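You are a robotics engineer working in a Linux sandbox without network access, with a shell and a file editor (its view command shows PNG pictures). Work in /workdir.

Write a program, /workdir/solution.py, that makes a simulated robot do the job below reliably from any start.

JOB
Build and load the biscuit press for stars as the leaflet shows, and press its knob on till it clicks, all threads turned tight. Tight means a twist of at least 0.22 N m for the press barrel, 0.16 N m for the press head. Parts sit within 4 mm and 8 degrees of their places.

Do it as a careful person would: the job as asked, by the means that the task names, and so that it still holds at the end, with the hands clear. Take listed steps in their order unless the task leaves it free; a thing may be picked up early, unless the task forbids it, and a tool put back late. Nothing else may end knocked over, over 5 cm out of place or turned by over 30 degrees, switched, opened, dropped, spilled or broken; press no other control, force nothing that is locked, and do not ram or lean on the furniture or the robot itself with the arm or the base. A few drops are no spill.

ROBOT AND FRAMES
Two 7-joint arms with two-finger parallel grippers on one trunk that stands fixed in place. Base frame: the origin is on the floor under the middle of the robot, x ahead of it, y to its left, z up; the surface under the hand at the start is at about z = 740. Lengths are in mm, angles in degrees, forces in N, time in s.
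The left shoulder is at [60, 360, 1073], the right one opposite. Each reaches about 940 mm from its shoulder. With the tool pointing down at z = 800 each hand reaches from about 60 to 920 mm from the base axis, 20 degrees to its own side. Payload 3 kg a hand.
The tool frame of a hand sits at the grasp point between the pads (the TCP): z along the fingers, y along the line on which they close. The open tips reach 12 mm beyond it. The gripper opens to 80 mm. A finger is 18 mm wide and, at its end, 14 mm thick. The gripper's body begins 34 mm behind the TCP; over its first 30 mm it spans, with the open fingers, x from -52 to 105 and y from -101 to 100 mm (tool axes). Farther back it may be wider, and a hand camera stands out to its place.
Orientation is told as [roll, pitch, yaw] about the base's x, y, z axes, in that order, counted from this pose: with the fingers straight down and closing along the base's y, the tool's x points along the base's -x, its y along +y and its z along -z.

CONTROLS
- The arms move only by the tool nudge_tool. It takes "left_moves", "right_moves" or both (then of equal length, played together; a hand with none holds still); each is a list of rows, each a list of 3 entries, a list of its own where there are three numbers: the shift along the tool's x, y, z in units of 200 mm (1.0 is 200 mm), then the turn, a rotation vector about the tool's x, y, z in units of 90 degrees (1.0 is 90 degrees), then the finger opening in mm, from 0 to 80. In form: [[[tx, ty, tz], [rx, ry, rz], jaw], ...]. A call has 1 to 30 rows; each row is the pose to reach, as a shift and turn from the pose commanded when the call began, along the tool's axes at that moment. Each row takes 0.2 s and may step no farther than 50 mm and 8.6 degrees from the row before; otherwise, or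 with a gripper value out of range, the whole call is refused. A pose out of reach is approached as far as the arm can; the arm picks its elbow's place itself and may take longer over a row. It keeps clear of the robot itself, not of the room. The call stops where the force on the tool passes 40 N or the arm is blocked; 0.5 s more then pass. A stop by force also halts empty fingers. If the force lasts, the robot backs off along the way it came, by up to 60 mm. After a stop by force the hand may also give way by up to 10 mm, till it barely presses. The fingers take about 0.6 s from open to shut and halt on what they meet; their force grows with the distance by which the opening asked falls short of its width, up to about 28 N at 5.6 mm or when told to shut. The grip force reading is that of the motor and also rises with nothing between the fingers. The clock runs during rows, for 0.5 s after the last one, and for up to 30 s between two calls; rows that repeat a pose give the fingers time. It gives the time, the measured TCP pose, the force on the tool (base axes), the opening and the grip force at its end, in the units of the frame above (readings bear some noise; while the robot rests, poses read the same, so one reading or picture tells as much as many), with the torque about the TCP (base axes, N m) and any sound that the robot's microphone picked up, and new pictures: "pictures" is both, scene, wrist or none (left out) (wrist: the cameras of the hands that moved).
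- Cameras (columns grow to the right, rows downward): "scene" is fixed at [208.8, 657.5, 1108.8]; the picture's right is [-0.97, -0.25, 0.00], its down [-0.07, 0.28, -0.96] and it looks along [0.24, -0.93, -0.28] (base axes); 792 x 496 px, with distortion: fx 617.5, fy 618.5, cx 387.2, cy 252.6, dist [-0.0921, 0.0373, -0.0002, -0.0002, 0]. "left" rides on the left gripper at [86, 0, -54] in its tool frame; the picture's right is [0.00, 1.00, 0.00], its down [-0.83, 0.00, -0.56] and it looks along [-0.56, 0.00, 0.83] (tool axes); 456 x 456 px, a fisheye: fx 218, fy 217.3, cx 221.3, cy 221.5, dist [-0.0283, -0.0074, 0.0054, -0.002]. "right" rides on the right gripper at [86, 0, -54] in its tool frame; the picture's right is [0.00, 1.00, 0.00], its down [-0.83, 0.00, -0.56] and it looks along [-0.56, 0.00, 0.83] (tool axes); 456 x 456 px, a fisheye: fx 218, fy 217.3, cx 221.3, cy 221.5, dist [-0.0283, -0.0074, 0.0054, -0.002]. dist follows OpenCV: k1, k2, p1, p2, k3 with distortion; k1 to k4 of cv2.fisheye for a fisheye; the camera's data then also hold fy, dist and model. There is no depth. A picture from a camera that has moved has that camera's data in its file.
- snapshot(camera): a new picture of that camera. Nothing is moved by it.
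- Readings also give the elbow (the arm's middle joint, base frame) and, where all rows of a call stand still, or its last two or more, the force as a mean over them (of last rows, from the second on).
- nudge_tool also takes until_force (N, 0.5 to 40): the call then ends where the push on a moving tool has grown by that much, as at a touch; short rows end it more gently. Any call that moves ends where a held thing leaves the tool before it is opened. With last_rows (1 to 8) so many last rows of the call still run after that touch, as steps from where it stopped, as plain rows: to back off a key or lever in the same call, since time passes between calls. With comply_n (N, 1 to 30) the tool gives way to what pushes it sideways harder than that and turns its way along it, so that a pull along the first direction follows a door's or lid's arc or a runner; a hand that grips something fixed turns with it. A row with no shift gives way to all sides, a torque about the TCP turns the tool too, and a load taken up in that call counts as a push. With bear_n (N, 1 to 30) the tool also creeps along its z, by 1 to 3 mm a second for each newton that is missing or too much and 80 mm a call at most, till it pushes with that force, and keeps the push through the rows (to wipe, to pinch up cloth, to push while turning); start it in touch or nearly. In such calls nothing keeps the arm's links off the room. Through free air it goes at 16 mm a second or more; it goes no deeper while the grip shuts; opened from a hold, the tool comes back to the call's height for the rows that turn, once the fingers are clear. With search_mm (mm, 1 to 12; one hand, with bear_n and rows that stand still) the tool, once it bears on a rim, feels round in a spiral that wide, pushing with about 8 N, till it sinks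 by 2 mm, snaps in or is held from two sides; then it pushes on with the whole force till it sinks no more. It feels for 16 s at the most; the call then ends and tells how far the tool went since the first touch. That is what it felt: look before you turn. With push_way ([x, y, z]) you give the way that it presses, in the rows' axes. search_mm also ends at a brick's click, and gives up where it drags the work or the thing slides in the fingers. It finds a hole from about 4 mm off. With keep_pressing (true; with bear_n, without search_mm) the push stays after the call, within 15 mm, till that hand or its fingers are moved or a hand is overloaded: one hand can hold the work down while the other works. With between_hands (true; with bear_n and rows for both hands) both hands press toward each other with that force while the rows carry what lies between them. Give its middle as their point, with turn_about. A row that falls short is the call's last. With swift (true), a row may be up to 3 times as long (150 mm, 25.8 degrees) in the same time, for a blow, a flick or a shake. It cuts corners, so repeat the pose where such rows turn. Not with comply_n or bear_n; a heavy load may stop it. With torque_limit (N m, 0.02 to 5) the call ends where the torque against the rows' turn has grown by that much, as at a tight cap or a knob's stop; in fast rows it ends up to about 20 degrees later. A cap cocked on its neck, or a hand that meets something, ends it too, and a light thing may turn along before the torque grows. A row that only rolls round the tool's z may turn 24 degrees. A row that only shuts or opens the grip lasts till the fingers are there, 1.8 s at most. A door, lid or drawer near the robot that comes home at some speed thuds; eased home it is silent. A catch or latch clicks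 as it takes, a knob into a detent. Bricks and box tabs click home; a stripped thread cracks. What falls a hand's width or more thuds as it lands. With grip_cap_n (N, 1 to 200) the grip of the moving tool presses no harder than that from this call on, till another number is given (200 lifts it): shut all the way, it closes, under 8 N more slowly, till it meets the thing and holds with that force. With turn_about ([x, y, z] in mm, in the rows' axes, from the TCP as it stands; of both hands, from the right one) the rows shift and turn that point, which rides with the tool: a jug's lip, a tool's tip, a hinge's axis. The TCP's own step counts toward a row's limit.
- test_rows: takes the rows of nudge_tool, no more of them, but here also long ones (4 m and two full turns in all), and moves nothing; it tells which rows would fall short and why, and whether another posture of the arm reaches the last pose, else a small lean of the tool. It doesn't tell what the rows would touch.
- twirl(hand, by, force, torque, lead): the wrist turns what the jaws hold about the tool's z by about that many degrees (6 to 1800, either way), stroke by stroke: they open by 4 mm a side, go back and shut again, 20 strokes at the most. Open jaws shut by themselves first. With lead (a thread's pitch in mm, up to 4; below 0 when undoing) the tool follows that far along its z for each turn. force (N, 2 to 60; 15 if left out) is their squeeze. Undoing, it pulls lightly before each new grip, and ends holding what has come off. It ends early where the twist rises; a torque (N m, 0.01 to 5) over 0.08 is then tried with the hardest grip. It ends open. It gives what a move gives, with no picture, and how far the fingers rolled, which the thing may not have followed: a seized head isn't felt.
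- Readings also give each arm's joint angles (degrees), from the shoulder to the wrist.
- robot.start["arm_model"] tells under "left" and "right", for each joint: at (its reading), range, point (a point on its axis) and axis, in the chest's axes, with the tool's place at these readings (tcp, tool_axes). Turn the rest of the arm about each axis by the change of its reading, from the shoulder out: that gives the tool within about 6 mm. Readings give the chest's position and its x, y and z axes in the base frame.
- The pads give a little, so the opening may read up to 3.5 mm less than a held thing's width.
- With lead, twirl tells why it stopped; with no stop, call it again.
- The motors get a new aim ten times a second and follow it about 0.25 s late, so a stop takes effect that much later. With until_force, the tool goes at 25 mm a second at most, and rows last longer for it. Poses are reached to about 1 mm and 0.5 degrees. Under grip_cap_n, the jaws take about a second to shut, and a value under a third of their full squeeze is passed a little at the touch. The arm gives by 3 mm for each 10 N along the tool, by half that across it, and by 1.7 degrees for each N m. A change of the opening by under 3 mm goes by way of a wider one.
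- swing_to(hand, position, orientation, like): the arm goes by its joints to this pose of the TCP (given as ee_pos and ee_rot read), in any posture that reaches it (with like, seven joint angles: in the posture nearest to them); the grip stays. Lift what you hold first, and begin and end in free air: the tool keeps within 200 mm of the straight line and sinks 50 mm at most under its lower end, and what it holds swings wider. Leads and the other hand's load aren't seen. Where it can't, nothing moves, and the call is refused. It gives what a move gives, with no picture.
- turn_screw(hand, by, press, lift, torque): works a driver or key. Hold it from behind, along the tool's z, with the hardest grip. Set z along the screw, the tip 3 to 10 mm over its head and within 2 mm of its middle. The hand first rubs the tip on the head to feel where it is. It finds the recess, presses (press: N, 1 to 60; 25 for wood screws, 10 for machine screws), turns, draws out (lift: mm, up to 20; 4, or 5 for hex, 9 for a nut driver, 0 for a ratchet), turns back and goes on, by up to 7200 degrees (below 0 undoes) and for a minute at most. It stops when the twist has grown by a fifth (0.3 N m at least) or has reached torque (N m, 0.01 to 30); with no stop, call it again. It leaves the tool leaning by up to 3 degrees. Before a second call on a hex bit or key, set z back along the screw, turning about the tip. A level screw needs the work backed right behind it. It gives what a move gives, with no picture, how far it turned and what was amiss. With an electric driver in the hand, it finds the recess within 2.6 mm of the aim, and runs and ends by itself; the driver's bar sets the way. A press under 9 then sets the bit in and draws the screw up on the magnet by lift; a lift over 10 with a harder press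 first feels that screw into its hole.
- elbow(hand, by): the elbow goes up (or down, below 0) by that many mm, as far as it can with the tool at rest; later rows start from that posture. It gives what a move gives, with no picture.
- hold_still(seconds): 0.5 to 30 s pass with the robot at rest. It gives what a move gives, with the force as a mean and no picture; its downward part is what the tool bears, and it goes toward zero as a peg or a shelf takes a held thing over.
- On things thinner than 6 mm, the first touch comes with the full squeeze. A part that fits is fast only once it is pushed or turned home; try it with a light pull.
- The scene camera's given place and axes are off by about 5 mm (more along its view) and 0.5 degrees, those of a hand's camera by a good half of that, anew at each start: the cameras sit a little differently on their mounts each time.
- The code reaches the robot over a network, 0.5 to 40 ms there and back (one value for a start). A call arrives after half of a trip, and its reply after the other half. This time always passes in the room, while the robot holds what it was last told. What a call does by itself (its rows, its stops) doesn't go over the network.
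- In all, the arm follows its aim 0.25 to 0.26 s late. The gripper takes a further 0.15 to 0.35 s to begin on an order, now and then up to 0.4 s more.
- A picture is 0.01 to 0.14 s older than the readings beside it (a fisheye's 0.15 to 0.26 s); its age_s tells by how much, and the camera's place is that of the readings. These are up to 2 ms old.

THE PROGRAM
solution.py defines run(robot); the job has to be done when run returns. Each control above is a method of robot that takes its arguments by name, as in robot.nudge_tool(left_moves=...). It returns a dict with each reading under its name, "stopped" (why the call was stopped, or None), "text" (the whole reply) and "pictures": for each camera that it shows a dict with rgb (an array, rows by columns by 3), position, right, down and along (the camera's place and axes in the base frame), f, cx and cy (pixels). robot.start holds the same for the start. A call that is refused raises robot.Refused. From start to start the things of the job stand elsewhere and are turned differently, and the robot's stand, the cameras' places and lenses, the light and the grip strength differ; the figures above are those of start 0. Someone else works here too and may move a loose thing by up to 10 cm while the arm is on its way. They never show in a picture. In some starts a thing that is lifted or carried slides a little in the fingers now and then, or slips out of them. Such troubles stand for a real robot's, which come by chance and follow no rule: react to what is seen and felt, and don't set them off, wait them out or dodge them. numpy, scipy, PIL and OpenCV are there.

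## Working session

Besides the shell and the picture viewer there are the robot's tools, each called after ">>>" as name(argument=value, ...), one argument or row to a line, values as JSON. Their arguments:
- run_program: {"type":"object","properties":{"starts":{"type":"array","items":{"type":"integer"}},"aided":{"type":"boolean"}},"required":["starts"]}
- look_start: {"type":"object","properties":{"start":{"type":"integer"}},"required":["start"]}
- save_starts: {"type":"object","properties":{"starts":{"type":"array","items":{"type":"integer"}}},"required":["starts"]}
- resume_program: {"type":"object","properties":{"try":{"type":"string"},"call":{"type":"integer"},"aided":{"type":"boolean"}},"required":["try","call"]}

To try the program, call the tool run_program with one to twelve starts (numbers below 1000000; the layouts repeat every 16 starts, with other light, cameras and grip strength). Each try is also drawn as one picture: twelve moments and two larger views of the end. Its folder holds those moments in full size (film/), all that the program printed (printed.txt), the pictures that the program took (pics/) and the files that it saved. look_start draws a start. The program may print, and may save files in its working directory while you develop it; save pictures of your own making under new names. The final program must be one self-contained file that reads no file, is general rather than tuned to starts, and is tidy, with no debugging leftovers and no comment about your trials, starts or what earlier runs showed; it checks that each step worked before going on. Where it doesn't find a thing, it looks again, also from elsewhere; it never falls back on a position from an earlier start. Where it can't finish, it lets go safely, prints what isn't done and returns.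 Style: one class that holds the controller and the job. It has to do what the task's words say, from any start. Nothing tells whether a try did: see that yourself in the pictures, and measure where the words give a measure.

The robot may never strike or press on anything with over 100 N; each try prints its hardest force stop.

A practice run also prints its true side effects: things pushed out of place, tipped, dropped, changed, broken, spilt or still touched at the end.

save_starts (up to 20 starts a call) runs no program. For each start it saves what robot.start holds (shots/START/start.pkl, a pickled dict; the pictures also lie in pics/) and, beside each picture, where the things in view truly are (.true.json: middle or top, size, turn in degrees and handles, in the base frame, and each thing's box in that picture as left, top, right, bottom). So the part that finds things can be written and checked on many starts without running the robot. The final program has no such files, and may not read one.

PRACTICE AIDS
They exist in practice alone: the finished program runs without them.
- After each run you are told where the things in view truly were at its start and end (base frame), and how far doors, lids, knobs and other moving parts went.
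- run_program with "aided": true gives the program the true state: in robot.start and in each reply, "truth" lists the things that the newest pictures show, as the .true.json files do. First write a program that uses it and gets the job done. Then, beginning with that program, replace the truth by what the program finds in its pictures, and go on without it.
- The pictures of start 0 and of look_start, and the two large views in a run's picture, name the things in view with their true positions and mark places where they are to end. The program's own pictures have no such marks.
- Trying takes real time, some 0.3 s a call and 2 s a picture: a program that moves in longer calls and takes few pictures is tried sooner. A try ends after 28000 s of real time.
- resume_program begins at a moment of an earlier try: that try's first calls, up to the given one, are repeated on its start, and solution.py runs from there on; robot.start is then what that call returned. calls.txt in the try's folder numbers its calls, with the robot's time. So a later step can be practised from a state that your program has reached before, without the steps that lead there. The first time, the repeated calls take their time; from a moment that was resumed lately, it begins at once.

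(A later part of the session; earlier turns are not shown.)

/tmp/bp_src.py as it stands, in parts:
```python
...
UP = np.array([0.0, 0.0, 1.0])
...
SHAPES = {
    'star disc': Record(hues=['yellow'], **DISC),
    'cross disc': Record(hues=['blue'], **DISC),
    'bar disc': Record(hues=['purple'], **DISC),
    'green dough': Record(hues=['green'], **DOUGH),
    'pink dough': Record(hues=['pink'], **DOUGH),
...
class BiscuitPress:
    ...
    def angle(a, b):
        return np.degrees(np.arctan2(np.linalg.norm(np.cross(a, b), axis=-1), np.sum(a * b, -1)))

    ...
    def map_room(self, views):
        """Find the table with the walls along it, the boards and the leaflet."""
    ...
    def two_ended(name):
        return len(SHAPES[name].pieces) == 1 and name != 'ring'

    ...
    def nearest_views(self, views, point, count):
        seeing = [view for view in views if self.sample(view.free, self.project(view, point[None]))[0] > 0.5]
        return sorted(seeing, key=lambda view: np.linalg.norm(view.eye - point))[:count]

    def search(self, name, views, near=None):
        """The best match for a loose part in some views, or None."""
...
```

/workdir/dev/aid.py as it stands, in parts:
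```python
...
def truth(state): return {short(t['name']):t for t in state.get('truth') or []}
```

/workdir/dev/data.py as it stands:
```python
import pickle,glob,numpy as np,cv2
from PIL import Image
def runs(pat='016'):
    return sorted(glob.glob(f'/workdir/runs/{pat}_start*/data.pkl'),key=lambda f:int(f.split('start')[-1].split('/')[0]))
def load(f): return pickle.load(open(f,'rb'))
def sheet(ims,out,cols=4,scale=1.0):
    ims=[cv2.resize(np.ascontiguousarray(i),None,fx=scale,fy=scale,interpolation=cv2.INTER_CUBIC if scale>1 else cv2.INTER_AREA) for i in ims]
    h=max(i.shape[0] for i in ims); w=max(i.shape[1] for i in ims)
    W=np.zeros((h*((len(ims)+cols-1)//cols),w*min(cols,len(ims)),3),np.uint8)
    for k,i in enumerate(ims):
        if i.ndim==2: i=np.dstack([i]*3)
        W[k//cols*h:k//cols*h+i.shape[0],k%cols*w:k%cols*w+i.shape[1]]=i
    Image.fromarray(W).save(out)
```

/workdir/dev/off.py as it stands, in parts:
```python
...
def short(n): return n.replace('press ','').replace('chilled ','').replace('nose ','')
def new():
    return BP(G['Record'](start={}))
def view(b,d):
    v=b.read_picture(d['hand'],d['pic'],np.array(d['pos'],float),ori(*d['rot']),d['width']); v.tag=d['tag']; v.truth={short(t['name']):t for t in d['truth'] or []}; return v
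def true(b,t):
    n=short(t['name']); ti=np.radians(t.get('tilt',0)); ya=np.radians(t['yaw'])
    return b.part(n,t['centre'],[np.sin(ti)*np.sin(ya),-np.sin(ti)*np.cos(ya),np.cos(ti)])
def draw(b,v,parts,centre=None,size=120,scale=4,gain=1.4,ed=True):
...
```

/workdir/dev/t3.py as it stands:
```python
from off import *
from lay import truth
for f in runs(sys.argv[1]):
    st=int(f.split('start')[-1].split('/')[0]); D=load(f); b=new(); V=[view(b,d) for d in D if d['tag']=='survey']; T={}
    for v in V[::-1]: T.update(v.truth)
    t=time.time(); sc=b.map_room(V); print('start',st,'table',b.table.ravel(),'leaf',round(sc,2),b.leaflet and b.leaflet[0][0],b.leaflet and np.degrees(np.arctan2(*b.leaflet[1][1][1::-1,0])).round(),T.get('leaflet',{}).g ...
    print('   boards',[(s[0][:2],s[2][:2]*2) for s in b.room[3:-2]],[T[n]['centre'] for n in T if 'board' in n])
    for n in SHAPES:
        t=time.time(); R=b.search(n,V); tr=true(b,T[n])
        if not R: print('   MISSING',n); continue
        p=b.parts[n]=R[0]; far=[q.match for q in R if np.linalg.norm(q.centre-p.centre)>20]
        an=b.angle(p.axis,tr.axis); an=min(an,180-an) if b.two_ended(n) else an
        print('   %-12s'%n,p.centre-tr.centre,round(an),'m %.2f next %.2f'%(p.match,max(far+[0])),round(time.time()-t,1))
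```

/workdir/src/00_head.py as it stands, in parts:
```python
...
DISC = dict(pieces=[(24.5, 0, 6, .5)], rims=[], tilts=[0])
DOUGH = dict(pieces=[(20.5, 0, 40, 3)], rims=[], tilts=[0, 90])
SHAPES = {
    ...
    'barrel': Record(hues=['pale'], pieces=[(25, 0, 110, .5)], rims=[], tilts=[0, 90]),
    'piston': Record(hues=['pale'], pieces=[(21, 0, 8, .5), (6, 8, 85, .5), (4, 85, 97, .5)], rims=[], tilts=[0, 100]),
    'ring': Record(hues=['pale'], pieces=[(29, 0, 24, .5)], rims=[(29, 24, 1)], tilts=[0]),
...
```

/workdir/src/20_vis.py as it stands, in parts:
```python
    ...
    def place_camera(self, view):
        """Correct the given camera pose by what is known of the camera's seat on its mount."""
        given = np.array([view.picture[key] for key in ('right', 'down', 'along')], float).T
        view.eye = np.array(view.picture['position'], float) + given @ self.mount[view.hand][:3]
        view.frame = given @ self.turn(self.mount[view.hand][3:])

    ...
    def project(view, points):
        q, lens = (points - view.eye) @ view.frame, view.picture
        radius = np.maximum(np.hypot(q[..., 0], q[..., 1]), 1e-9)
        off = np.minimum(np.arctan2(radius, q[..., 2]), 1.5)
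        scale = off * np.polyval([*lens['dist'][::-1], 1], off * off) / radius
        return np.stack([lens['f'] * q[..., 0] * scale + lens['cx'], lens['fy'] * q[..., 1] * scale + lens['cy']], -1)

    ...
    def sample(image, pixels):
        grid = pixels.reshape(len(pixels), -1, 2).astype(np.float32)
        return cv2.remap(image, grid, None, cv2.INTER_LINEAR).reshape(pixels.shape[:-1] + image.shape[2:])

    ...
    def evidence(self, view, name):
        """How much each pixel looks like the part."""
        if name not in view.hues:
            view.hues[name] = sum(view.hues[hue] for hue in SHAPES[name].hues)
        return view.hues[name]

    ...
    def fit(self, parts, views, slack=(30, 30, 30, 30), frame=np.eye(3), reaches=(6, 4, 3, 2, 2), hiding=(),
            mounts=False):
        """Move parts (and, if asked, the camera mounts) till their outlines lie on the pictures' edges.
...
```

```bash
cd /workdir && cat dev/base.py; for i in 3 4 5 6 7; do echo "#### e$i"; cat dev/e$i.py; done; cat dev/lay.py
```

```text
import numpy as np, json
from scipy.spatial.transform import Rotation as Rot
R0=np.diag([-1.,1,-1]); Z=np.array([0,0,1.])
def ori(r=0,p=0,y=0): return Rot.from_euler('xyz',[r,p,y],degrees=True).as_matrix()@R0
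def rz(a): return Rot.from_euler('z',a,degrees=True).as_matrix()
class B:
    def __init__(s,robot):
        s.r=robot; s.last=robot.start; s.jaw={h:(80 if s.last[h+'_grasp_force']<5 else 0) for h in ('left','right')}
        s.cmd={h:s.pose(h) for h in s.jaw}; s.T={}; s.note(s.last)
    def note(s,res):
        s.last=res
        for t in res.get('truth') or []: s.T[t['name'].replace('press ','').replace('chilled ','')]=t
    def truth(s,*names):
        s.note(s.r.nudge_tool(left_moves=[[[0,0,0],[0,0,0],s.jaw['left']]],right_moves=[[[0,0,0],[0,0,0],s.jaw['right']]],pictures='both'))
        print('  TRUTH',[(n,s.T[n]['centre'],s.T[n]['yaw'],s.T[n]['tilt']) for n in names if n in s.T])
    def pose(s,h): return np.array(s.last[h+'_ee_pos'],float), ori(*s.last[h+'_ee_rot'])
    def rep(s,h,tag):
        L=s.last; extra=[l for l in L['text'].split('\n') if not l.startswith(('left','right','chest','time','stops so','truth'))]
        print(tag,L['time'],L[h+'_ee_pos'],L[h+'_ee_rot'],'F',L.get(h+'_mean force',L[h+'_contact_force']),'M',L[h+'_moment'],'w',L[h+'_width'],L[h+'_grasp_force'],' | '.join(e[:230] for e in extra))
    def path(s,h,poses,pic='none',**kw):
        p0,Ra=s.cmd[h]
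        rows=[[list(Ra.T@(p-p0)/200),list(Rot.from_matrix(Ra.T@R).as_rotvec(degrees=True)/90),s.jaw[h]] for p,R in poses]
        s.note(s.r.nudge_tool(**{h+'_moves':rows},pictures=pic,**kw))
        s.cmd[h]=poses[-1] if not (s.last['stopped'] or 'bear_n' in kw) else s.pose(h)
        return s.last['stopped']
    def move(s,h,p=None,R=None,jaw=None,step=35,turn=8,rest=0,tag=None,**kw):
        p0,Ra=s.cmd[h]
        p=p0 if p is None else np.array(p,float); R=Ra if R is None else R
        if jaw is not None: s.jaw[h]=jaw
        w=Rot.from_matrix(Ra.T@R).as_rotvec()
        n=max(1,int(np.ceil(max(np.linalg.norm(p-p0)/step,np.degrees(np.linalg.norm(w))/turn))))
        P=[(p0+(p-p0)*(i+1)/n,Ra@Rot.from_rotvec(w*(i+1)/n).as_matrix()) for i in range(n)]; P+=P[-1:]*rest
        st=None
        for k in range(0,len(P),30):
            st=s.path(h,P[k:k+30],**kw)
            if st: break
        if tag or st: s.rep(h,tag or 'STOP')
        return st
    def exact(s,h,p,R=None,tol=0.35,**kw):
        p=np.array(p,float); R=s.cmd[h][1] if R is None else R
        if s.move(h,p,R,**kw): raise SystemExit
        for k in range(6):
            e=p-s.pose(h)[0]
            w=Rot.from_matrix(R@s.pose(h)[1].T).as_rotvec()
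            if np.linalg.norm(e)<tol and np.linalg.norm(w)<0.005: break
            if s.move(h,s.cmd[h][0]+0.7*e,Rot.from_rotvec(w*0.9).as_matrix()@s.cmd[h][1]): raise SystemExit
    def rel(s,h,d,**kw): return s.move(h,s.cmd[h][0]+np.array(d,float),**kw)
    def grip(s,h,jaw,**kw): s.move(h,jaw=jaw,rest=2,tag=f'grip{jaw}',**kw)
    def hold(s,h,t=0.5):
        s.note(s.r.hold_still(seconds=t)); s.rep(h,'   hold')
    def call(s,h,name,**kw):
        s.note(getattr(s.r,name)(hand=h,**kw)); s.cmd[h]=s.pose(h); s.rep(h,name)
    def test(s,h,poses):
        p0,Ra=s.cmd[h]
        rows=[[list(Ra.T@(np.array(p)-p0)/200),list(Rot.from_matrix(Ra.T@R).as_rotvec(degrees=True)/90),s.jaw[h]] for p,R in poses]
        return s.r.test_rows(**{h+'_moves':rows})['text']
def aim(az,phi): return ori(0,phi,az+180)
#### e3
def run(robot):
    b=B(robot); h='right'; C=lambda n:np.array(b.T[n]['centre']); V=ori()
    b.rel(h,[0,0,10]); b.move(h,jaw=70,rest=2); b.rel(h,[0,0,120]); b.exact(h,[500,-50,1000],V,tol=2); b.truth('barrel','nose ring')
    ax=C('barrel')
    for n in ('green dough','pink dough'):
        d=C(n); y=0
        if n=='pink dough': y=90
        b.move(h,[d[0],d[1],930],ori(0,0,y),jaw=60)
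        b.exact(h,[d[0],d[1],780],step=20,tol=0.6); b.grip(h,0); b.rel(h,[0,0,150],step=20)
        b.move(h,[ax[0],ax[1],930],V); b.exact(h,[ax[0],ax[1],908],V,tol=0.6); 
        b.rel(h,[0,0,-29],step=1.5,until_force=3,tag='down'); b.truth(n,'barrel'); b.grip(h,56); b.rel(h,[0,0,50]); b.truth(n,'barrel'); ax=C('barrel')
    d=C('piston')
    b.move(h,[d[0],d[1],930],jaw=40); b.exact(h,[d[0],d[1],826],V,step=20,tol=0.6); b.grip(h,0); b.rel(h,[0,0,150],step=20)
    b.move(h,[ax[0],ax[1],976]); b.exact(h,[ax[0],ax[1],948],V,tol=0.6); b.truth('piston','barrel')
    b.rel(h,[0,0,-45],step=1.5,until_force=3,tag='down'); b.truth('piston','barrel'); b.grip(h,40); b.rel(h,[0,0,60]); b.truth('piston','barrel')
    b.move(h,[450,-300,1000]); b.move('left',[450,400,1000])
    for P in ([450,-100],[450,0],[450,100],[550,-100],[550,0],[550,100],[650,-100],[650,0],[650,100]):
      for phi,z in ((50,860),(85,820)):
        out=[]
        for sg in (1,-1):
            A=[90+sg*10*k for k in range(16)]
            t=b.test(h,[(P+[z],ori(0,0,60))]+[(P+[z],ori(0,-phi,a)) for a in A])
            import re
            m=re.search(r'short: row (\d+)',t)
            out.append('all' if not m else f"{A[max(0,int(m.group(1))-2)]} "+t[t.find('('):][:60])
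        print(P,phi,out)
#### e4
def run(robot):
    b=B(robot); h='right'; C=lambda n:np.array(b.T[n]['centre']); V=ori()
    b.move('left',[450,450,1030])
    out=[]
    def state(n,tag):
        b.note(robot.snapshot(camera=h)); b.note(robot.hold_still(seconds=0.5))
        p,R=b.pose(h); out.append(f"{tag}{np.round(R.T@(C(n)-p)).astype(int).tolist()}t{b.T[n]['tilt']}w{b.last[h+'_width']}".replace(' ',''))
    for n,dz,jaw in (('piston',28,40),('barrel',40,70)):
        if b.T[n]['tilt']: continue
        d=C(n); out.clear()
        b.move(h,[d[0],d[1],950],V,jaw=jaw); b.exact(h,d+[0,0,dz],V,step=20,tol=1); b.move(h,jaw=0,rest=3); state(n,'g')
        b.rel(h,[0,0,130],step=20); state(n,'up')
        for k in range(2):
            b.rel(h,[-60,100,0],step=15); state(n,'slow')
            b.rel(h,[60,-100,0],step=45); state(n,'fast')
        b.note(robot.hold_still(seconds=10)); state(n,'wait')
        b.move(h,R=ori(0,0,60)); state(n,'turn'); b.move(h,R=V)
        print(n,b.last[h+'_grasp_force'],' '.join(out))
        b.move(h,d+[0,0,dz+10],step=20); b.rel(h,[0,0,-14],step=1.5,until_force=3); b.move(h,jaw=jaw,rest=2); b.rel(h,[0,0,100])
#### e5
def run(robot):
    b=B(robot); h='right'; C=lambda n:np.array(b.T[n]['centre']); V=ori(); L='left'
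    b.truth('barrel','head'); ax=C('barrel')
    b.move(L,[ax[0],250,950],aim(-90,0)); b.move(L,[ax[0],150,900],aim(-90,88),turn=6); b.exact(L,[ax[0],60,815],aim(-90,88),step=15,tol=1)
    b.exact(L,[ax[0],ax[1]+2,815],step=10); b.grip(L,0); print(b.last['left_joint angles'],b.last['left_elbow'])
    d=C('head'); R=aim(90,43)
    b.move(h,[d[0],d[1],900],aim(90,0),jaw=76);b.move(h,[d[0],d[1],850],R); b.exact(h,[d[0],d[1]-3,775],R,tol=1); b.exact(h,[d[0],d[1]-3,756.5],R,step=3); b.grip(h,0)
    b.rel(h,[0,0,220],step=20); b.truth('head'); print(b.pose(h)[0])
    R=aim(120,43); b.exact(h,[ax[0],ax[1],960],R,tol=1); b.truth('head','piston','barrel'); print(b.pose(h)[0])
    e=C('piston')-C('head'); b.exact(h,b.pose(h)[0]+[e[0],e[1],-5],R); b.truth('head','piston','barrel')
    b.rel(h,[0,0,-100],step=1.5,until_force=4,tag='down'); b.truth('head','piston','barrel')
#### e6
def run(robot):
    b=B(robot); h='right'; C=lambda n:np.array(b.T[n]['centre']); V=ori(); L='left'
    b.truth('head','barrel'); p,R=b.pose(h); ax=np.array([567.,-5,0]); z=p[2]
    def at(az,z): return (ax+[0,0,z]-3*np.array([np.cos(np.radians(az)),np.sin(np.radians(az)),0]),aim(az,43))
    def sweep(a0,a1,z0,z1,step=7,**kw):
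        n=int(np.ceil(abs(a1-a0)/step)); 
        st=b.path(h,[at(a0+(a1-a0)*(i+1)/n,z0+(z1-z0)*(i+1)/n) for i in range(n)],**kw); return st
    b.rel(h,[0,0,-2],tag='push')
    a0=120
    for k in range(9):
        st=sweep(a0,30,z-2,z-2.7,torque_limit=0.12,step=5); b.rep(h,'stroke'); print('   L',b.last['left_contact_force'],b.last['left_moment']); b.truth('head','barrel')
        if st: break
        z-=0.8
        b.move(h,jaw=72,rest=2); sweep(30,125,z,z); b.exact(h,*at(125,z),tol=0.7); b.move(h,jaw=0,rest=2); a0=125; z+=(2 if k==0 else 0)
    R=b.pose(h)[1]; az=np.degrees(np.arctan2(R[1,2],R[0,2])); 
    for k in range(14):
        sweep(az,az-2,z-2,z-2,step=1); az-=2; b.note(robot.hold_still(seconds=0.5)); print(round(az),b.last['right_moment'],b.last['left_moment'],[l for l in b.last['text'].split('\n') if 'heard' in l]); 
        if k%3==2: b.truth('head','barrel')
#### e7
def run(robot):
    b=B(robot); h='right'; C=lambda n:np.array(b.T[n]['centre']); V=ori(); L='left'
    b.move(h,jaw=76,rest=2); p,R=b.pose(h); b.rel(h,-R[:,2]*30+[-25,-25,0],step=10); b.rel(h,[0,-60,100]); b.move(h,[560,-170,980],aim(90,0)); b.exact(h,[560,-170,980],V,tol=2)
    b.truth('knob','head','piston'); d=C('knob'); ax=C('piston')
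    b.move(h,[d[0],d[1],850],jaw=56); b.exact(h,[d[0],d[1],765],V,step=15); b.grip(h,0); b.rel(h,[0,0,230],step=25)
    b.move(h,[ax[0],ax[1],990]); b.exact(h,[ax[0],ax[1],961],V); b.truth('knob','piston')
    b.rel(h,[0,0,-25],step=0.7,until_force=3,tag='down'); b.truth('knob','piston')
    for k in range(12):
        b.rel(h,[0,0,-1.5],step=0.75,rest=2,tag='push')
        if 'click' in b.last['text']: break
    b.truth('knob','piston','head')
    b.rel(h,[0,0,25],step=2,until_force=5,tag='pull'); b.truth('knob','piston')
import json,pickle,numpy as np
def truth(i):
    T={}
    for c in ('scene','left','right'):
        d=json.load(open(f'/workdir/shots/{i}/pics/000_{c}.true.json'))
        L=d if isinstance(d,list) else d.get('things',d)
        for t in L: T[t['name'].replace('press ','').replace('chilled ','')]=t
    return T
if __name__=='__main__':
    for i in range(16):
        T=truth(i); s=pickle.load(open(f'/workdir/shots/{i}/start.pkl','rb'))
        print(i,'L',np.round(s['left_ee_pos']),s['left_ee_rot'],'R',np.round(s['right_ee_pos']),s['right_ee_rot'],'elb',np.round(s['left_elbow']),np.round(s['right_elbow']))
        print('   ',' '.join(f"{n[:7]}({t['centre'][0]:.0f},{t['centre'][1]:.0f},{t['centre'][2]:.0f}"+(f",t{t['tilt']:.0f}" if t.get('tilt',0)>3 else '')+(f",y{t['yaw']:.0f}" if 'board' in n or 'leaf' in n else '')+')' for n,t in sorted(T.items())))
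```

```bash
cd /workdir && sed -i "s/pieces=\[(20.5, 0, 40, 3)\]/pieces=[(20.5, 0, 40, 3.6)]/" src/00_head.py && cd dev && time python3 t3.py 018 2>&1 | cut -c1-170
```

```text
start 1 table [ 332. -532. 1124.  648.] leaf 0.79 [834.92  65.44 869.74] 10.0 [829.0, 64.0, 873.0] -81.0 1.4
   boards [(array([ 528., -186.]), array([220., 240.])), (array([523.93, 301.32]), array([280.9 , 191.09]))] [[530.0, -185.0, 745.0], [525.0, 306.0, 749.0]]
   star disc    [ 3.52 -5.08 -5.71] 3 m 0.47 next 0.00 0.1
   cross disc   [ 2.12 -4.59 -4.05] 1 m 0.69 next 0.00 0.2
   bar disc     [ 2.1  -4.73 -4.43] 0 m 0.83 next 0.00 0.2
   green dough  [ 2.27 -4.51 -2.88] 2 m 0.58 next 0.00 0.3
   pink dough   [ 2.75 -3.78 -6.73] 4 m 0.56 next 0.10 0.3
   head         [ 0.09 -0.23  2.07] 23 m 0.62 next 0.00 1.1
   knob         [-0.54 -0.99  2.49] 4 m 0.45 next 0.00 1.7
   barrel       [ 0.03 -0.05  2.42] 0 m 0.37 next 0.11 2.5
   piston       [-0.17 -1.18  7.47] 2 m 0.30 next 0.15 4.1
   ring         [ 0.29 -0.29  3.34] 4 m 0.32 next 0.09 0.5
start 2 table [ 476. -732. 1248.  460.] leaf 0.77 [984.38 -95.51 869.74] -2.0 [978.0, -95.0, 873.0] -92.0 0.8
   boards [(array([ 684.79, -362.91]), array([224.02, 242.55])), (array([670.,  98.]), array([188., 276.]))] [[675.0, 98.0, 749.0], [688.0, -363.0, 745.0]]
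   star disc    [ 1.31 -1.13 -8.47] 3 m 0.43 next 0.00 0.2
   cross disc   [ 0.12 -1.16 -6.06] 2 m 0.64 next 0.00 0.2
   bar disc     [ 0.07 -0.78 -6.05] 1 m 0.64 next 0.00 0.2
   green dough  [-0.47 -1.52 -6.21] 0 m 0.60 next 0.00 0.3
   pink dough   [-2.19  0.25  2.7 ] 2 m 0.69 next 0.08 0.4
   head         [-1.53 -0.66  2.07] 0 m 0.51 next 0.00 0.8
   knob         [-1.93 -0.47  2.09] 2 m 0.44 next 0.00 1.3
   barrel       [-0.32 -0.15  2.24] 1 m 0.62 next 0.22 2.3
   piston       [-1.83 -0.25  5.9 ] 1 m 0.43 next 0.22 2.4
   ring         [-1.53 -0.07  2.49] 3 m 0.52 next 0.14 0.5
start 5 table [ 380. -532. 1164.  656.] leaf 0.77 [876.44  80.   869.74] 0.0 [871.0, 82.0, 873.0] -91.0 1.1
   boards [(array([ 580., -186.]), array([220., 240.])), (array([578., 302.]), array([188., 276.]))] [[580.0, -185.0, 745.0], [580.0, 305.0, 749.0]]
   star disc    [ 1.53 -1.66 -3.87] 1 m 0.61 next 0.00 0.3
   cross disc   [ 1.54 -1.35 -3.53] 1 m 0.82 next 0.00 0.3
   bar disc     [ 1.8  -1.39 -3.78] 1 m 0.79 next 0.00 0.3
   green dough  [ 2.09 -1.07 -3.23] 1 m 0.73 next 0.00 0.4
   pink dough   [ 1.49 -0.94 -3.24] 1 m 0.63 next 0.07 0.8
   head         [ 1.28 -2.45 -2.19] 33 m 0.68 next 0.00 1.1
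   knob         [ 1.6  -1.28 -3.29] 1 m 0.50 next 0.00 0.9
   barrel       [ 2.19 -1.88 -2.41] 0 m 0.35 next 0.11 1.4
   piston       [ 2.47 -1.47  1.76] 0 m 0.45 next 0.12 4.3
   ring         [ 2.51 -1.75 -1.53] 6 m 0.47 next 0.09 1.1
start 7 table [ 328.   -732.   1109.75  456.  ] leaf 0.81 [ 830.92 -193.44  869.74] -10.0 [830.0, -183.0, 873.0] -99.0 1.3
   boards [(array([ 521.2 , -381.24]), array([225.77, 243.88])), (array([540.,  96.]), array([192., 280.]))] [[543.0, 102.0, 749.0], [526.0, -378.0, 745.0]]
   star disc    [ 1.97 -5.41 -3.75] 3 m 0.46 next 0.00 0.3
   cross disc   [-2.58 -4.97  2.04] 2 m 0.47 next 0.00 0.3
   bar disc     [ 2.17 -5.99 -3.28] 4 m 0.57 next 0.00 0.1
   green dough  [-2.95 -3.49  0.2 ] 1 m 0.53 next 0.00 0.4
   pink dough   [-3.45 -3.35  1.58] 2 m 0.52 next 0.09 0.4
   head         [-3.2  -3.89  0.64] 2 m 0.73 next 0.00 0.7
   knob         [-3.14 -2.17 -0.3 ] 24 m 0.40 next 0.00 1.0
   barrel       [-3.41 -3.98  0.78] 0 m 0.46 next 0.17 1.2
   piston       [-3.97 -2.93  3.53] 2 m 0.66 next 0.24 2.9
   ring         [-3.32 -3.7   2.34] 3 m 0.53 next 0.14 0.5
start 8 table [ 424. -676. 1212.  512.] leaf 0.74 [931.46 -73.98 869.74] -8.0 [928.0, -74.0, 873.0] -98.0 0.7
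   boards [(array([ 620., -334.]), array([220., 240.])), (array([626., 154.]), array([188., 276.]))] [[625.0, -339.0, 745.0], [630.0, 155.0, 749.0]]
   star disc    [ 1.47 -1.01 -3.14] 1 m 0.45 next 0.00 0.1
   cross disc   [ 0.87 -0.76 -1.31] 2 m 0.58 next 0.00 0.1
   bar disc     [ 1.04 -0.36 -1.19] 2 m 0.60 next 0.00 0.1
   green dough  [1.38 0.16 0.21] 2 m 0.45 next 0.00 0.3
   pink dough   [ 0.65 -0.39 -0.31] 2 m 0.69 next 0.09 0.3
   head         [-0.75  2.38 -2.32] 25 m 0.64 next 0.23 1.1
   knob         [-3.25  2.85 -1.84] 2 m 0.41 next 0.00 1.6
   barrel       [-3.02  2.9  -1.43] 1 m 0.47 next 0.16 1.8
   piston       [ 0.48 -0.06  6.78] 1 m 0.29 next 0.13 2.6
   ring         [-3.22  0.02  3.18] 2 m 0.41 next 0.12 0.5
start 9 table [ 328. -576. 1108.  612.] leaf 0.81 [832.38 -43.51 869.74] -2.0 [830.0, -44.0, 873.0] -91.0 0.7
   boards [(array([ 518.04, -233.  ]), array([243.21, 224.15])), (array([524., 254.]), array([188., 280.]))] [[524.0, -236.0, 745.0], [530.0, 255.0, 749.0]]
   star disc    [-3.83  0.52 -0.83] 2 m 0.62 next 0.00 0.1
   cross disc   [-2.38  0.76 -2.8 ] 1 m 0.75 next 0.00 0.1
   bar disc     [-2.37  0.83 -2.79] 1 m 0.87 next 0.00 0.2
   green dough  [-2.21  0.92 -1.84] 0 m 0.70 next 0.00 0.3
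   pink dough   [-2.6   1.3  -2.03] 1 m 0.63 next 0.05 0.4
   head         [-4.15  1.91 -1.05] 2 m 0.49 next 0.09 0.6
   knob         [-2.22  1.22 -2.81] 3 m 0.50 next 0.00 0.5
   barrel       [-3.65  2.9  -1.94] 1 m 0.43 next 0.23 1.6
   piston       [-2.77  0.97  1.11] 1 m 0.48 next 0.15 2.2
   ring         [-2.84  2.24 -0.4 ] 3 m 0.54 next 0.11 0.4
real	1m10.650s
user	0m56.449s
sys	0m3.091s
```

```bash
cd /workdir && cat > dev/t8.py <<'EOF'
from off import *
def prep(f):
    D=load(f); b=new(); A=[view(b,d) for d in D]; V=[v for v in A if v.tag=='survey']; T={}
    for v in A: T.update(v.truth)
    b.map_room(V)
    for n in SHAPES:
        if 'pieces' in vars(SHAPES[n]) and n in T:
            R=b.search(n,V)
            if R: b.parts[n]=R[0]
    marks=[p for n,p in b.parts.items() if not {'pale','dark'}&set(SHAPES[n].hues)]
    b.fit(marks,[v for v in A if v.tag in('survey','cal')],(10,10,10,5),reaches=(8,6,4,3,2,2),mounts=True)
    for v in A: b.place_camera(v)
    return b,A,T
def err(b,p,tr):
    an=b.angle(p.axis,tr.axis); an=min(an,180-an) if b.two_ended(p.name) else an
    return '%s %2.0f'%(np.round(p.centre-tr.centre,1),an)
if __name__=='__main__':
  for f in runs(sys.argv[1]):
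    b,A,T=prep(f); print(f.split('/')[-2],b.mount['left'],b.mount['right'])
    for n in SHAPES:
        C=[v for v in A if v.tag==n]
        if not C: continue
        tr=true(b,C[-1].truth[n]); t=time.time()
        R=b.search(n,C,b.parts[n].centre)
        if not R: print('  MISSING',n); continue
        far=[q.match for q in R if np.linalg.norm(q.centre-R[0].centre)>20]
        alt=[q.match for q in R if np.linalg.norm(q.centre-R[0].centre)<=20 and 15<b.angle(q.axis,R[0].axis)<(165 if b.two_ended(n) else 181)]
        q=b.fit([tr],C,(5,5,5,5),reaches=(3,2,2))[0]
        print('   %-12s'%n,err(b,R[0],tr),'m %.2f far %.2f alt %.2f'%(R[0].match,max(far+[0]),max(alt+[0])),'| fromtruth',err(b,q,tr),'%.2f'%q.match,'tilt %.0f'%b.angle(tr.axis,UP),round(time.time()-t,1))
EOF
cd dev && time python3 t8.py 018 2>&1 | cut -c1-170
```

```text
018_start1 [ 2.06  0.31 -3.06 -0.05  0.48  0.26] [-2.16 -1.7   2.65 -0.16  0.22  0.15]
   star disc    [ 1.   0.6 -0.9]  2 m 0.69 far 0.00 alt 0.00 | fromtruth [ 1.   0.6 -0.9]  2 0.70 tilt 0 0.1
   green dough  [ 0.7  1.1 -0.6]  0 m 0.85 far 0.00 alt 0.27 | fromtruth [ 0.7  1.1 -0.6]  0 0.85 tilt 0 0.2
   pink dough   [  8.8 -56.7  -1.3]  1 m 0.43 far 0.41 alt 0.07 | fromtruth [ 0.8  1.1 -1. ]  1 0.41 tilt 90 0.2
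   head         [ 0.8 -0.6 -1. ] 22 m 0.58 far 0.08 alt 0.23 | fromtruth [ 0.   0.8 -1.8]  2 0.28 tilt 12 0.3
   knob         [ 0.  -1.   0.3]  4 m 0.52 far 0.00 alt 0.37 | fromtruth [ 0.1 -1.   0.2]  3 0.51 tilt 0 0.2
   barrel       [ 1.  -0.9 -0.5]  1 m 0.43 far 0.13 alt 0.00 | fromtruth [ 0.9 -1.  -0.5]  1 0.44 tilt 0 0.7
   piston       [ 0.4 -1.2  5. ]  0 m 0.40 far 0.10 alt 0.00 | fromtruth [ 0.6 -1.   0.4]  2 0.41 tilt 0 0.5
   ring         [-0.1 -0.9  1.2]  1 m 0.63 far 0.00 alt 0.00 | fromtruth [-0.1 -0.9  1.1]  1 0.63 tilt 0 0.1
018_start2 [-0.41  1.49 -4.93 -0.22  0.1   0.25] [ 2.48 -0.71  2.94  0.04 -0.28  0.2 ]
   star disc    [ 0.2 -0.8 -1.5]  1 m 0.68 far 0.00 alt 0.00 | fromtruth [ 0.2 -0.8 -1.5]  1 0.67 tilt 0 0.1
   green dough  [-0.8 -0.5 -0.6]  0 m 0.84 far 0.00 alt 0.27 | fromtruth [-0.8 -0.5 -0.6]  0 0.84 tilt 90 0.1
   pink dough   [-0.8  1.3 -0.1]  1 m 0.79 far 0.00 alt 0.25 | fromtruth [-0.8  1.3 -0.1]  1 0.80 tilt 0 0.1
   head         [-0.5  1.3 -0.6]  1 m 0.78 far 0.13 alt 0.21 | fromtruth [-0.6  1.3 -0.6]  1 0.78 tilt 0 0.3
   knob         [-0.8  1.4  0.1]  2 m 0.49 far 0.00 alt 0.25 | fromtruth [-0.7  1.4  0.1]  1 0.47 tilt 0 0.4
   barrel       [-0.9  1.3  0.3]  0 m 0.58 far 0.28 alt 0.15 | fromtruth [-0.1  1.3  0.2]  1 0.71 tilt 90 0.3
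   piston       [-1.8  0.1  4.1]  1 m 0.41 far 0.19 alt 0.00 | fromtruth [-0.7  0.4  4.3]  0 0.47 tilt 0 1.0
   ring         [-0.7  1.2  0.2]  0 m 0.68 far 0.04 alt 0.00 | fromtruth [-0.7  1.2  0.2]  0 0.68 tilt 0 0.1
018_start5 [ 0.16 -2.46 -3.04 -0.28  0.14  0.17] [ 1.   -1.3  -1.42 -0.18  0.36  0.11]
   star disc    [-0.6  0.1 -0.8]  2 m 0.71 far 0.00 alt 0.00 | fromtruth [-0.6  0.1 -0.9]  2 0.70 tilt 0 0.1
   green dough  [-0.7  0.3 -1. ]  1 m 0.78 far 0.00 alt 0.26 | fromtruth [-0.6  0.3 -1.1]  1 0.79 tilt 0 0.2
   pink dough   [-0.8  0.4 -0.8]  1 m 0.67 far 0.00 alt 0.23 | fromtruth [-0.8  0.3 -0.8]  1 0.68 tilt 0 0.2
   head         [ 0.7  1.5 -0.7]  1 m 0.73 far 0.21 alt 0.25 | fromtruth [ 0.6  1.5 -0.8]  1 0.73 tilt 0 0.3
   knob         [ 0.6  1.1 -0.7]  5 m 0.36 far 0.00 alt 0.31 | fromtruth [ 0.7  1.2 -0.9]  2 0.36 tilt 0 0.2
   barrel       [ 1.3  1.7 -1.4]  1 m 0.36 far 0.10 alt 0.00 | fromtruth [ 1.2  1.6 -1.4]  1 0.36 tilt 0 0.8
   piston       [0.5 1.9 4.5]  1 m 0.46 far 0.14 alt 0.00 | fromtruth [-0.4 -0.2  4.1]  3 0.50 tilt 0 1.1
   ring         [0.8 1.2 0.4]  1 m 0.58 far 0.00 alt 0.00 | fromtruth [0.9 1.2 0.3]  1 0.57 tilt 0 0.1
018_start7 [ 4.5  -2.44 -2.66 -0.47  0.01  0.23] [ 2.93 -0.54  2.13 -0.35 -0.06  0.06]
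   star disc    [ 0.5 -0.4 -0.7]  2 m 0.72 far 0.00 alt 0.00 | fromtruth [ 0.5 -0.4 -0.8]  2 0.72 tilt 0 0.1
   green dough  [-1.2 -0.5 -0.4]  0 m 0.69 far 0.00 alt 0.29 | fromtruth [-1.2 -0.5 -0.4]  0 0.77 tilt 0 0.1
   pink dough   [-1.  -0.4 -0. ]  1 m 0.78 far 0.00 alt 0.29 | fromtruth [-1.  -0.4 -0.1]  1 0.78 tilt 0 0.1
   head         [-0.5 -0.6 -0.4]  1 m 0.62 far 0.00 alt 0.18 | fromtruth [-0.5 -0.6 -0.4]  1 0.62 tilt 0 0.3
   knob         [-1.2 -0.1  1.2] 14 m 0.27 far 0.00 alt 0.19 | fromtruth [-0.8 -0.3  1.2]  8 0.31 tilt 70 0.2
   barrel       [-1.1 -1.1 -0.4]  1 m 0.61 far 0.13 alt 0.00 | fromtruth [-1.1 -1.1 -0.4]  1 0.61 tilt 0 0.6
   piston       [-1.3 -1.   5.1]  0 m 0.45 far 0.11 alt 0.00 | fromtruth [-2.1 -0.4  5. ]  1 0.50 tilt 0 1.3
   ring         [-0.5 -0.6  0.2]  0 m 0.64 far 0.14 alt 0.00 | fromtruth [-0.5 -0.6  0.2]  0 0.64 tilt 0 0.1
018_start8 [ 0.73 -0.47 -2.49 -0.17  0.05  0.18] [-1.14  4.37 -0.31 -0.01 -0.06  0.31]
   star disc    [0.2 0.2 0.9]  1 m 0.61 far 0.00 alt 0.00 | fromtruth [0.2 0.2 0.8]  1 0.61 tilt 0 0.1
   green dough  [ 1.3  1.5 -0.2]  2 m 0.86 far 0.00 alt 0.41 | fromtruth [ 1.4  1.5 -0.3]  2 0.86 tilt 90 0.2
   pink dough   [-0.2  0.7  1.5]  1 m 0.77 far 0.00 alt 0.25 | fromtruth [-0.2  0.7  1.5]  1 0.79 tilt 0 0.2
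   head         [ 1.6  1.7 -0. ] 24 m 0.74 far 0.12 alt 0.23 | fromtruth [ 1.1  0.5 -1. ]  8 0.18 tilt 13 0.3
   knob         [1.1 1.4 0.8]  4 m 0.47 far 0.00 alt 0.37 | fromtruth [0.9 1.5 0.9]  1 0.47 tilt 0 0.2
   barrel       [1.1 1.4 0.1]  0 m 0.66 far 0.18 alt 0.00 | fromtruth [1.1 1.4 0. ]  0 0.66 tilt 0 0.6
   piston       [0.7 1.  5. ]  1 m 0.44 far 0.10 alt 0.00 | fromtruth [0.6 0.9 4.5]  1 0.49 tilt 0 0.7
   ring         [1.2 1.2 0.9]  0 m 0.69 far 0.12 alt 0.00 | fromtruth [1.2 1.2 0.9]  0 0.70 tilt 0 0.2
018_start9 [-0.35  1.47 -0.9  -0.19 -0.04 -0.  ] [-2.56  2.96  3.29 -0.18  0.31 -0.21]
   star disc    [-0.   0.6 -1.2]  2 m 0.66 far 0.00 alt 0.00 | fromtruth [-0.   0.6 -1.2]  2 0.66 tilt 0 0.1
   green dough  [-0.5  0.6 -0.8]  1 m 0.78 far 0.00 alt 0.25 | fromtruth [-0.5  0.6 -0.8]  1 0.79 tilt 0 0.1
   pink dough   [-0.6  0.6 -0.6]  1 m 0.80 far 0.00 alt 0.28 | fromtruth [-0.6  0.6 -0.6]  0 0.80 tilt 0 0.1
   head         [ 0.3  1.1 -0.7]  1 m 0.58 far 0.13 alt 0.18 | fromtruth [ 0.3  1.1 -0.7]  1 0.59 tilt 0 0.3
   knob         [-1.   0.8  0.1]  4 m 0.45 far 0.00 alt 0.37 | fromtruth [-0.7  0.6 -0.3]  1 0.44 tilt 0 0.2
   barrel       [ 1.   0.2 -0.3]  0 m 0.56 far 0.15 alt 0.00 | fromtruth [ 1.   0.2 -0.3]  0 0.57 tilt 90 0.5
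   piston       [-1.6  2.1  4.4]  2 m 0.49 far 0.13 alt 0.00 | fromtruth [-0.7  0.7  4.5]  0 0.52 tilt 0 1.1
   ring         [ 0.9  1.  -0.3]  1 m 0.68 far 0.08 alt 0.00 | fromtruth [ 0.9  1.  -0.3]  1 0.68 tilt 0 0.1
real	1m35.412s
user	1m41.522s
sys	0m5.284s
```

```bash
cd /workdir/dev && cat > t9.py <<'EOF'
from t8 import *
ims=[]
for f in runs('018')[2:5]:
    b,A,T=prep(f)
    for n in sys.argv[1:]:
        C=[v for v in A if v.tag==n]; tr=true(b,C[-1].truth[n]); print(C[-1].truth[n])
        for v in C: ims.append(draw(b,v,[tr],size=150,scale=3,ed=False))
sheet(ims,'/tmp/o.png',3)
EOF
python3 t9.py piston
```

```text
{'name': 'press piston', 'centre': [720.0, -63.0, 788.0], 'size': [42.0, 42.0, 97.0], 'yaw': -122.0, 'tilt': 0, 'foot_top_z': [740.0, 837.0]}
{'name': 'press piston', 'centre': [467.0, -479.0, 798.0], 'size': [42.0, 42.0, 97.0], 'yaw': -116.0, 'tilt': 0, 'foot_top_z': [750.0, 847.0]}
{'name': 'press piston', 'centre': [483.0, -35.0, 788.0], 'size': [42.0, 42.0, 97.0], 'yaw': 127.0, 'tilt': 0, 'foot_top_z': [740.0, 837.0]}
```

View /tmp/o.png

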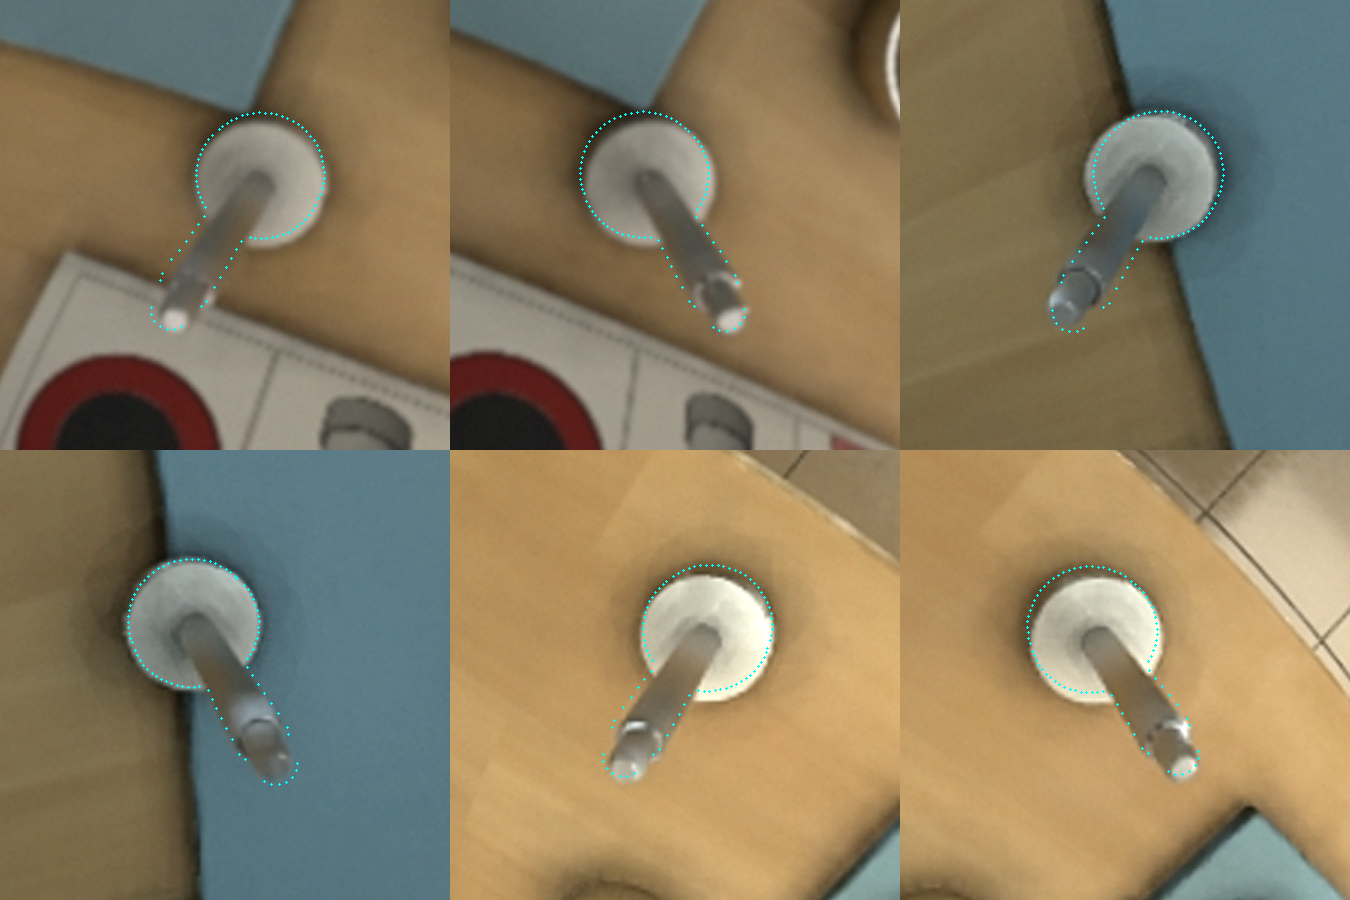

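```bash
cd /workdir/dev && cat > t9.py <<'EOF'
from t8 import *
ims=[]
for f in runs('018')[:]:
    D=load(f); b=new(); T={}
    for d in D: T.update({short(t['name']):t for t in d['truth']})
    n=sys.argv[1]; tr=true(b,T[n]); c=[]
    for d in D:
        eye=np.array(d['pic']['position']); r=eye-tr.centre; c.append((np.linalg.norm(r)/max(np.hypot(*r[:2])/np.linalg.norm(r),0.1)**2,d))
    k=0
    for s,d in sorted(c,key=lambda e:e[0])[:8]:
        v=view(b,d)
        if b.sample(v.free,b.project(v,tr.centre[None]))[0]>0.5 and k<2:
            k+=1; ims.append(draw(b,v,[],tr.centre,size=110,scale=3,ed=False))
sheet(ims,'/tmp/o.png',4)
EOF
python3 t9.py piston
```

```text
(no output)
```

View /tmp/o.png

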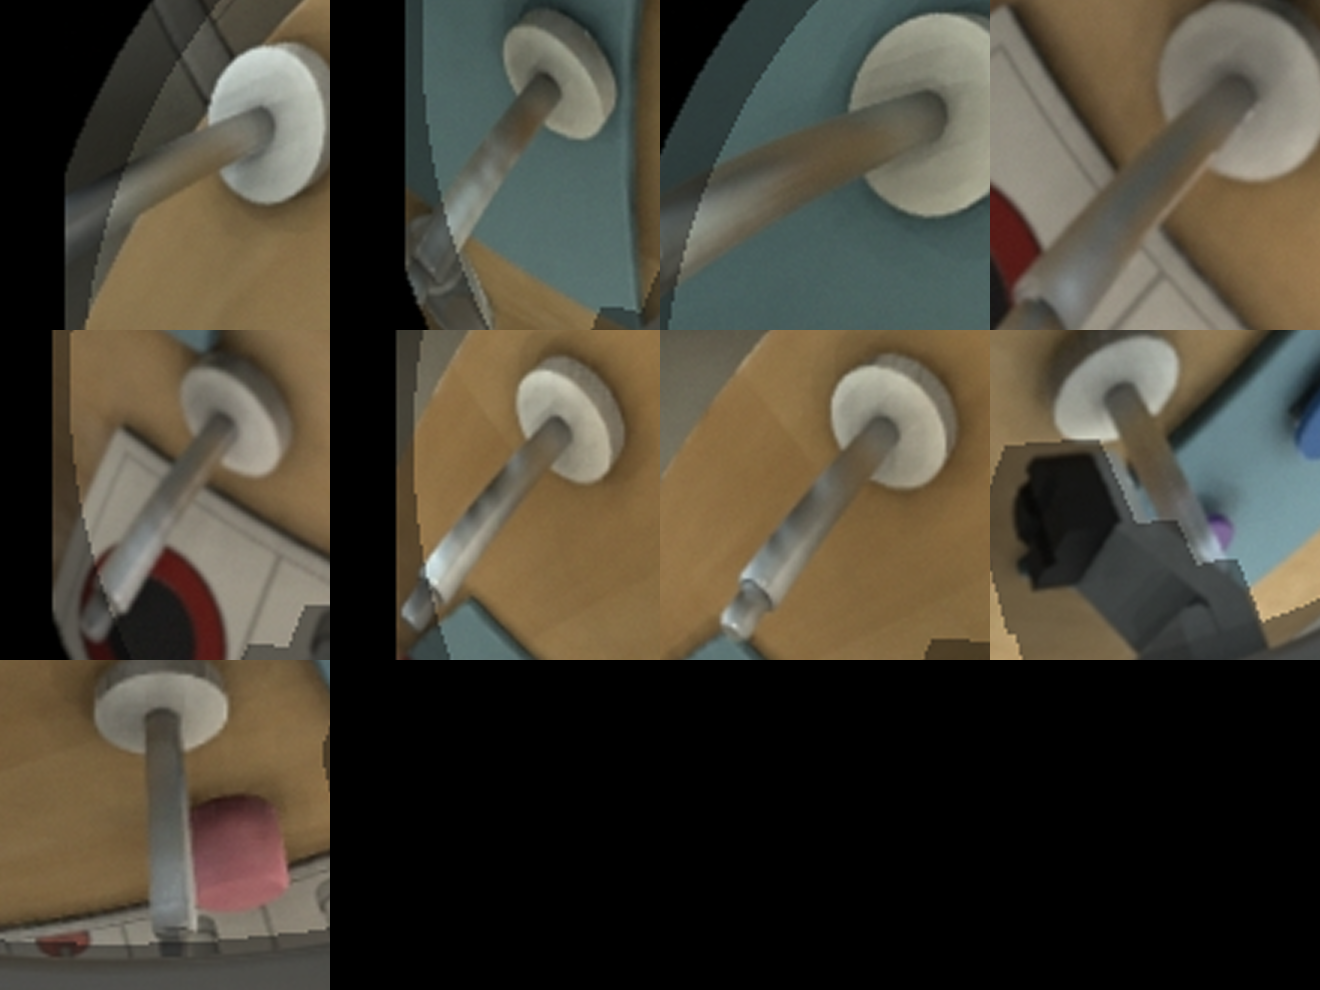

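```bash
cd /workdir && sed -i "s/pieces=\[(21, 0, 8, .5), (6, 8, 85, .5), (4, 85, 97, .5)\], rims=\[\]/pieces=[(21, 0, 12, .5), (6, 12, 85, .5), (4, 85, 97, .5)], rims=[(21, 12, 1)]/" src/00_head.py && cd dev && sed -i 's/size=110,scale=3/size=int(sys.argv[2]),scale=330\/\/int(sys.argv[2])/' t9.py && python3 t9.py knob 66
```

```text
(no output)
```

View /tmp/o.png

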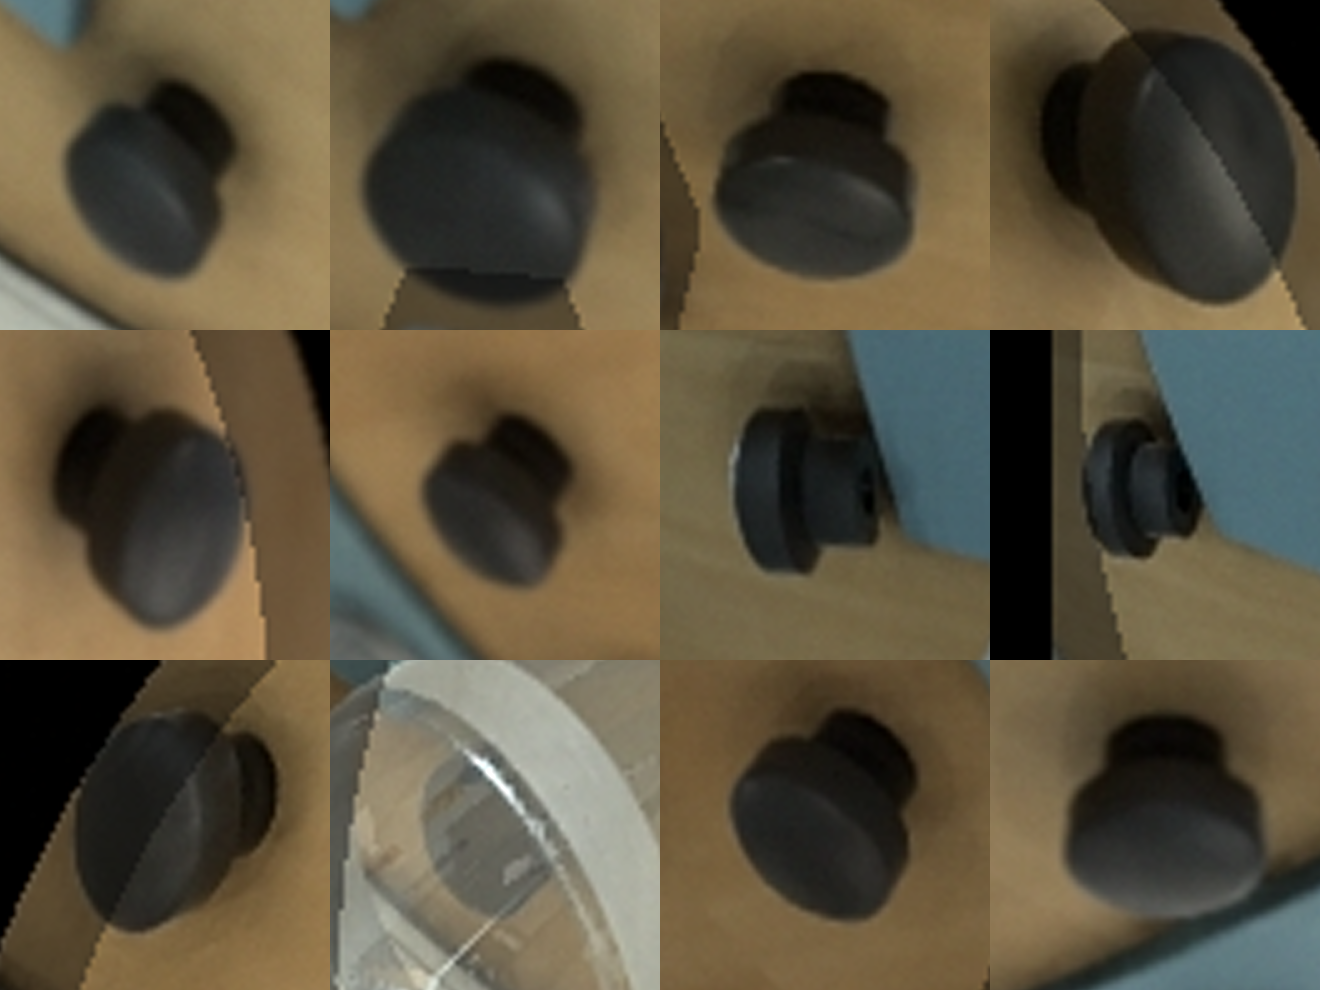

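```bash
cd /workdir/dev && cat > t10.py <<'EOF'
from t8 import *
P=[]
for f in runs('018'):
    b,A,T=prep(f); C=[v for v in A if v.tag=='knob']; tr=true(b,C[-1].truth['knob'])
    V=b.nearest_views([v for v in A if v.tag!='survey'],tr.centre,5)
    p=b.fit([tr],V,(5,5,5,8),reaches=(3,2,2))[0]
    for v in A:
        if not any(v is w for w in V): v.__dict__.clear()
        else:
            b.evidence(v,'knob'); v.hues={'knob':v.hues['knob'].copy()}
    P.append((b,V,p,tr))
def score(x,show=False):
    SHAPES['knob'].pieces=[(x[0],0,x[1],.5),(18,x[1],x[2],x[3]),(x[4],30-2*x[5]-.2,30,x[5])]
    s=0
    for b,V,p,tr in P:
        q=b.fit([p],V,(5,5,5,8),reaches=(2,2))[0]; s+=q.match
        if show: print(err(b,q,tr),round(q.match,2))
    return s/len(P)
x=np.array([12,16,26,1,11,3.]); best=score(x,1); print(best)
for st in (1,1,.5):
    for k in range(6):
        for s in (st,-st):
            y=x.copy(); y[k]+=s
            if y[3]<0: continue
            c=score(y)
            if c>best: best,x=c,y; break
    print(x,best)
score(x,1)
EOF
time python3 t10.py
```

```text
[ 0.5 -1.1 -0.1]  1 0.49
[-0.5  1.5 -0.4]  1 0.54
[ 0.8  1.4 -1.1]  2 0.37
[-0.9 -1.   0.6] 12 0.39
[0.9 1.4 0.6]  2 0.44
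[-0.5  0.5 -0.6]  1 0.45
0.44473695890505255
[12. 17. 26.  2. 12.  2.] 0.45040841651490315
[12. 16. 26.  2. 13.  3.] 0.46005536403509745
[12.  15.5 26.   2.  13.5  3. ] 0.46338830076492377
[ 0.5 -1.   0.4]  1 0.53
[-0.5  1.5  0.3]  1 0.53
[ 0.7  1.4 -0.3]  3 0.39
[-0.8 -1.   0.3] 12 0.42
[0.9 1.4 1.2]  2 0.45
[-0.5  0.5  0. ]  1 0.47
real	1m57.750s
user	1m49.367s
sys	0m2.310s
```

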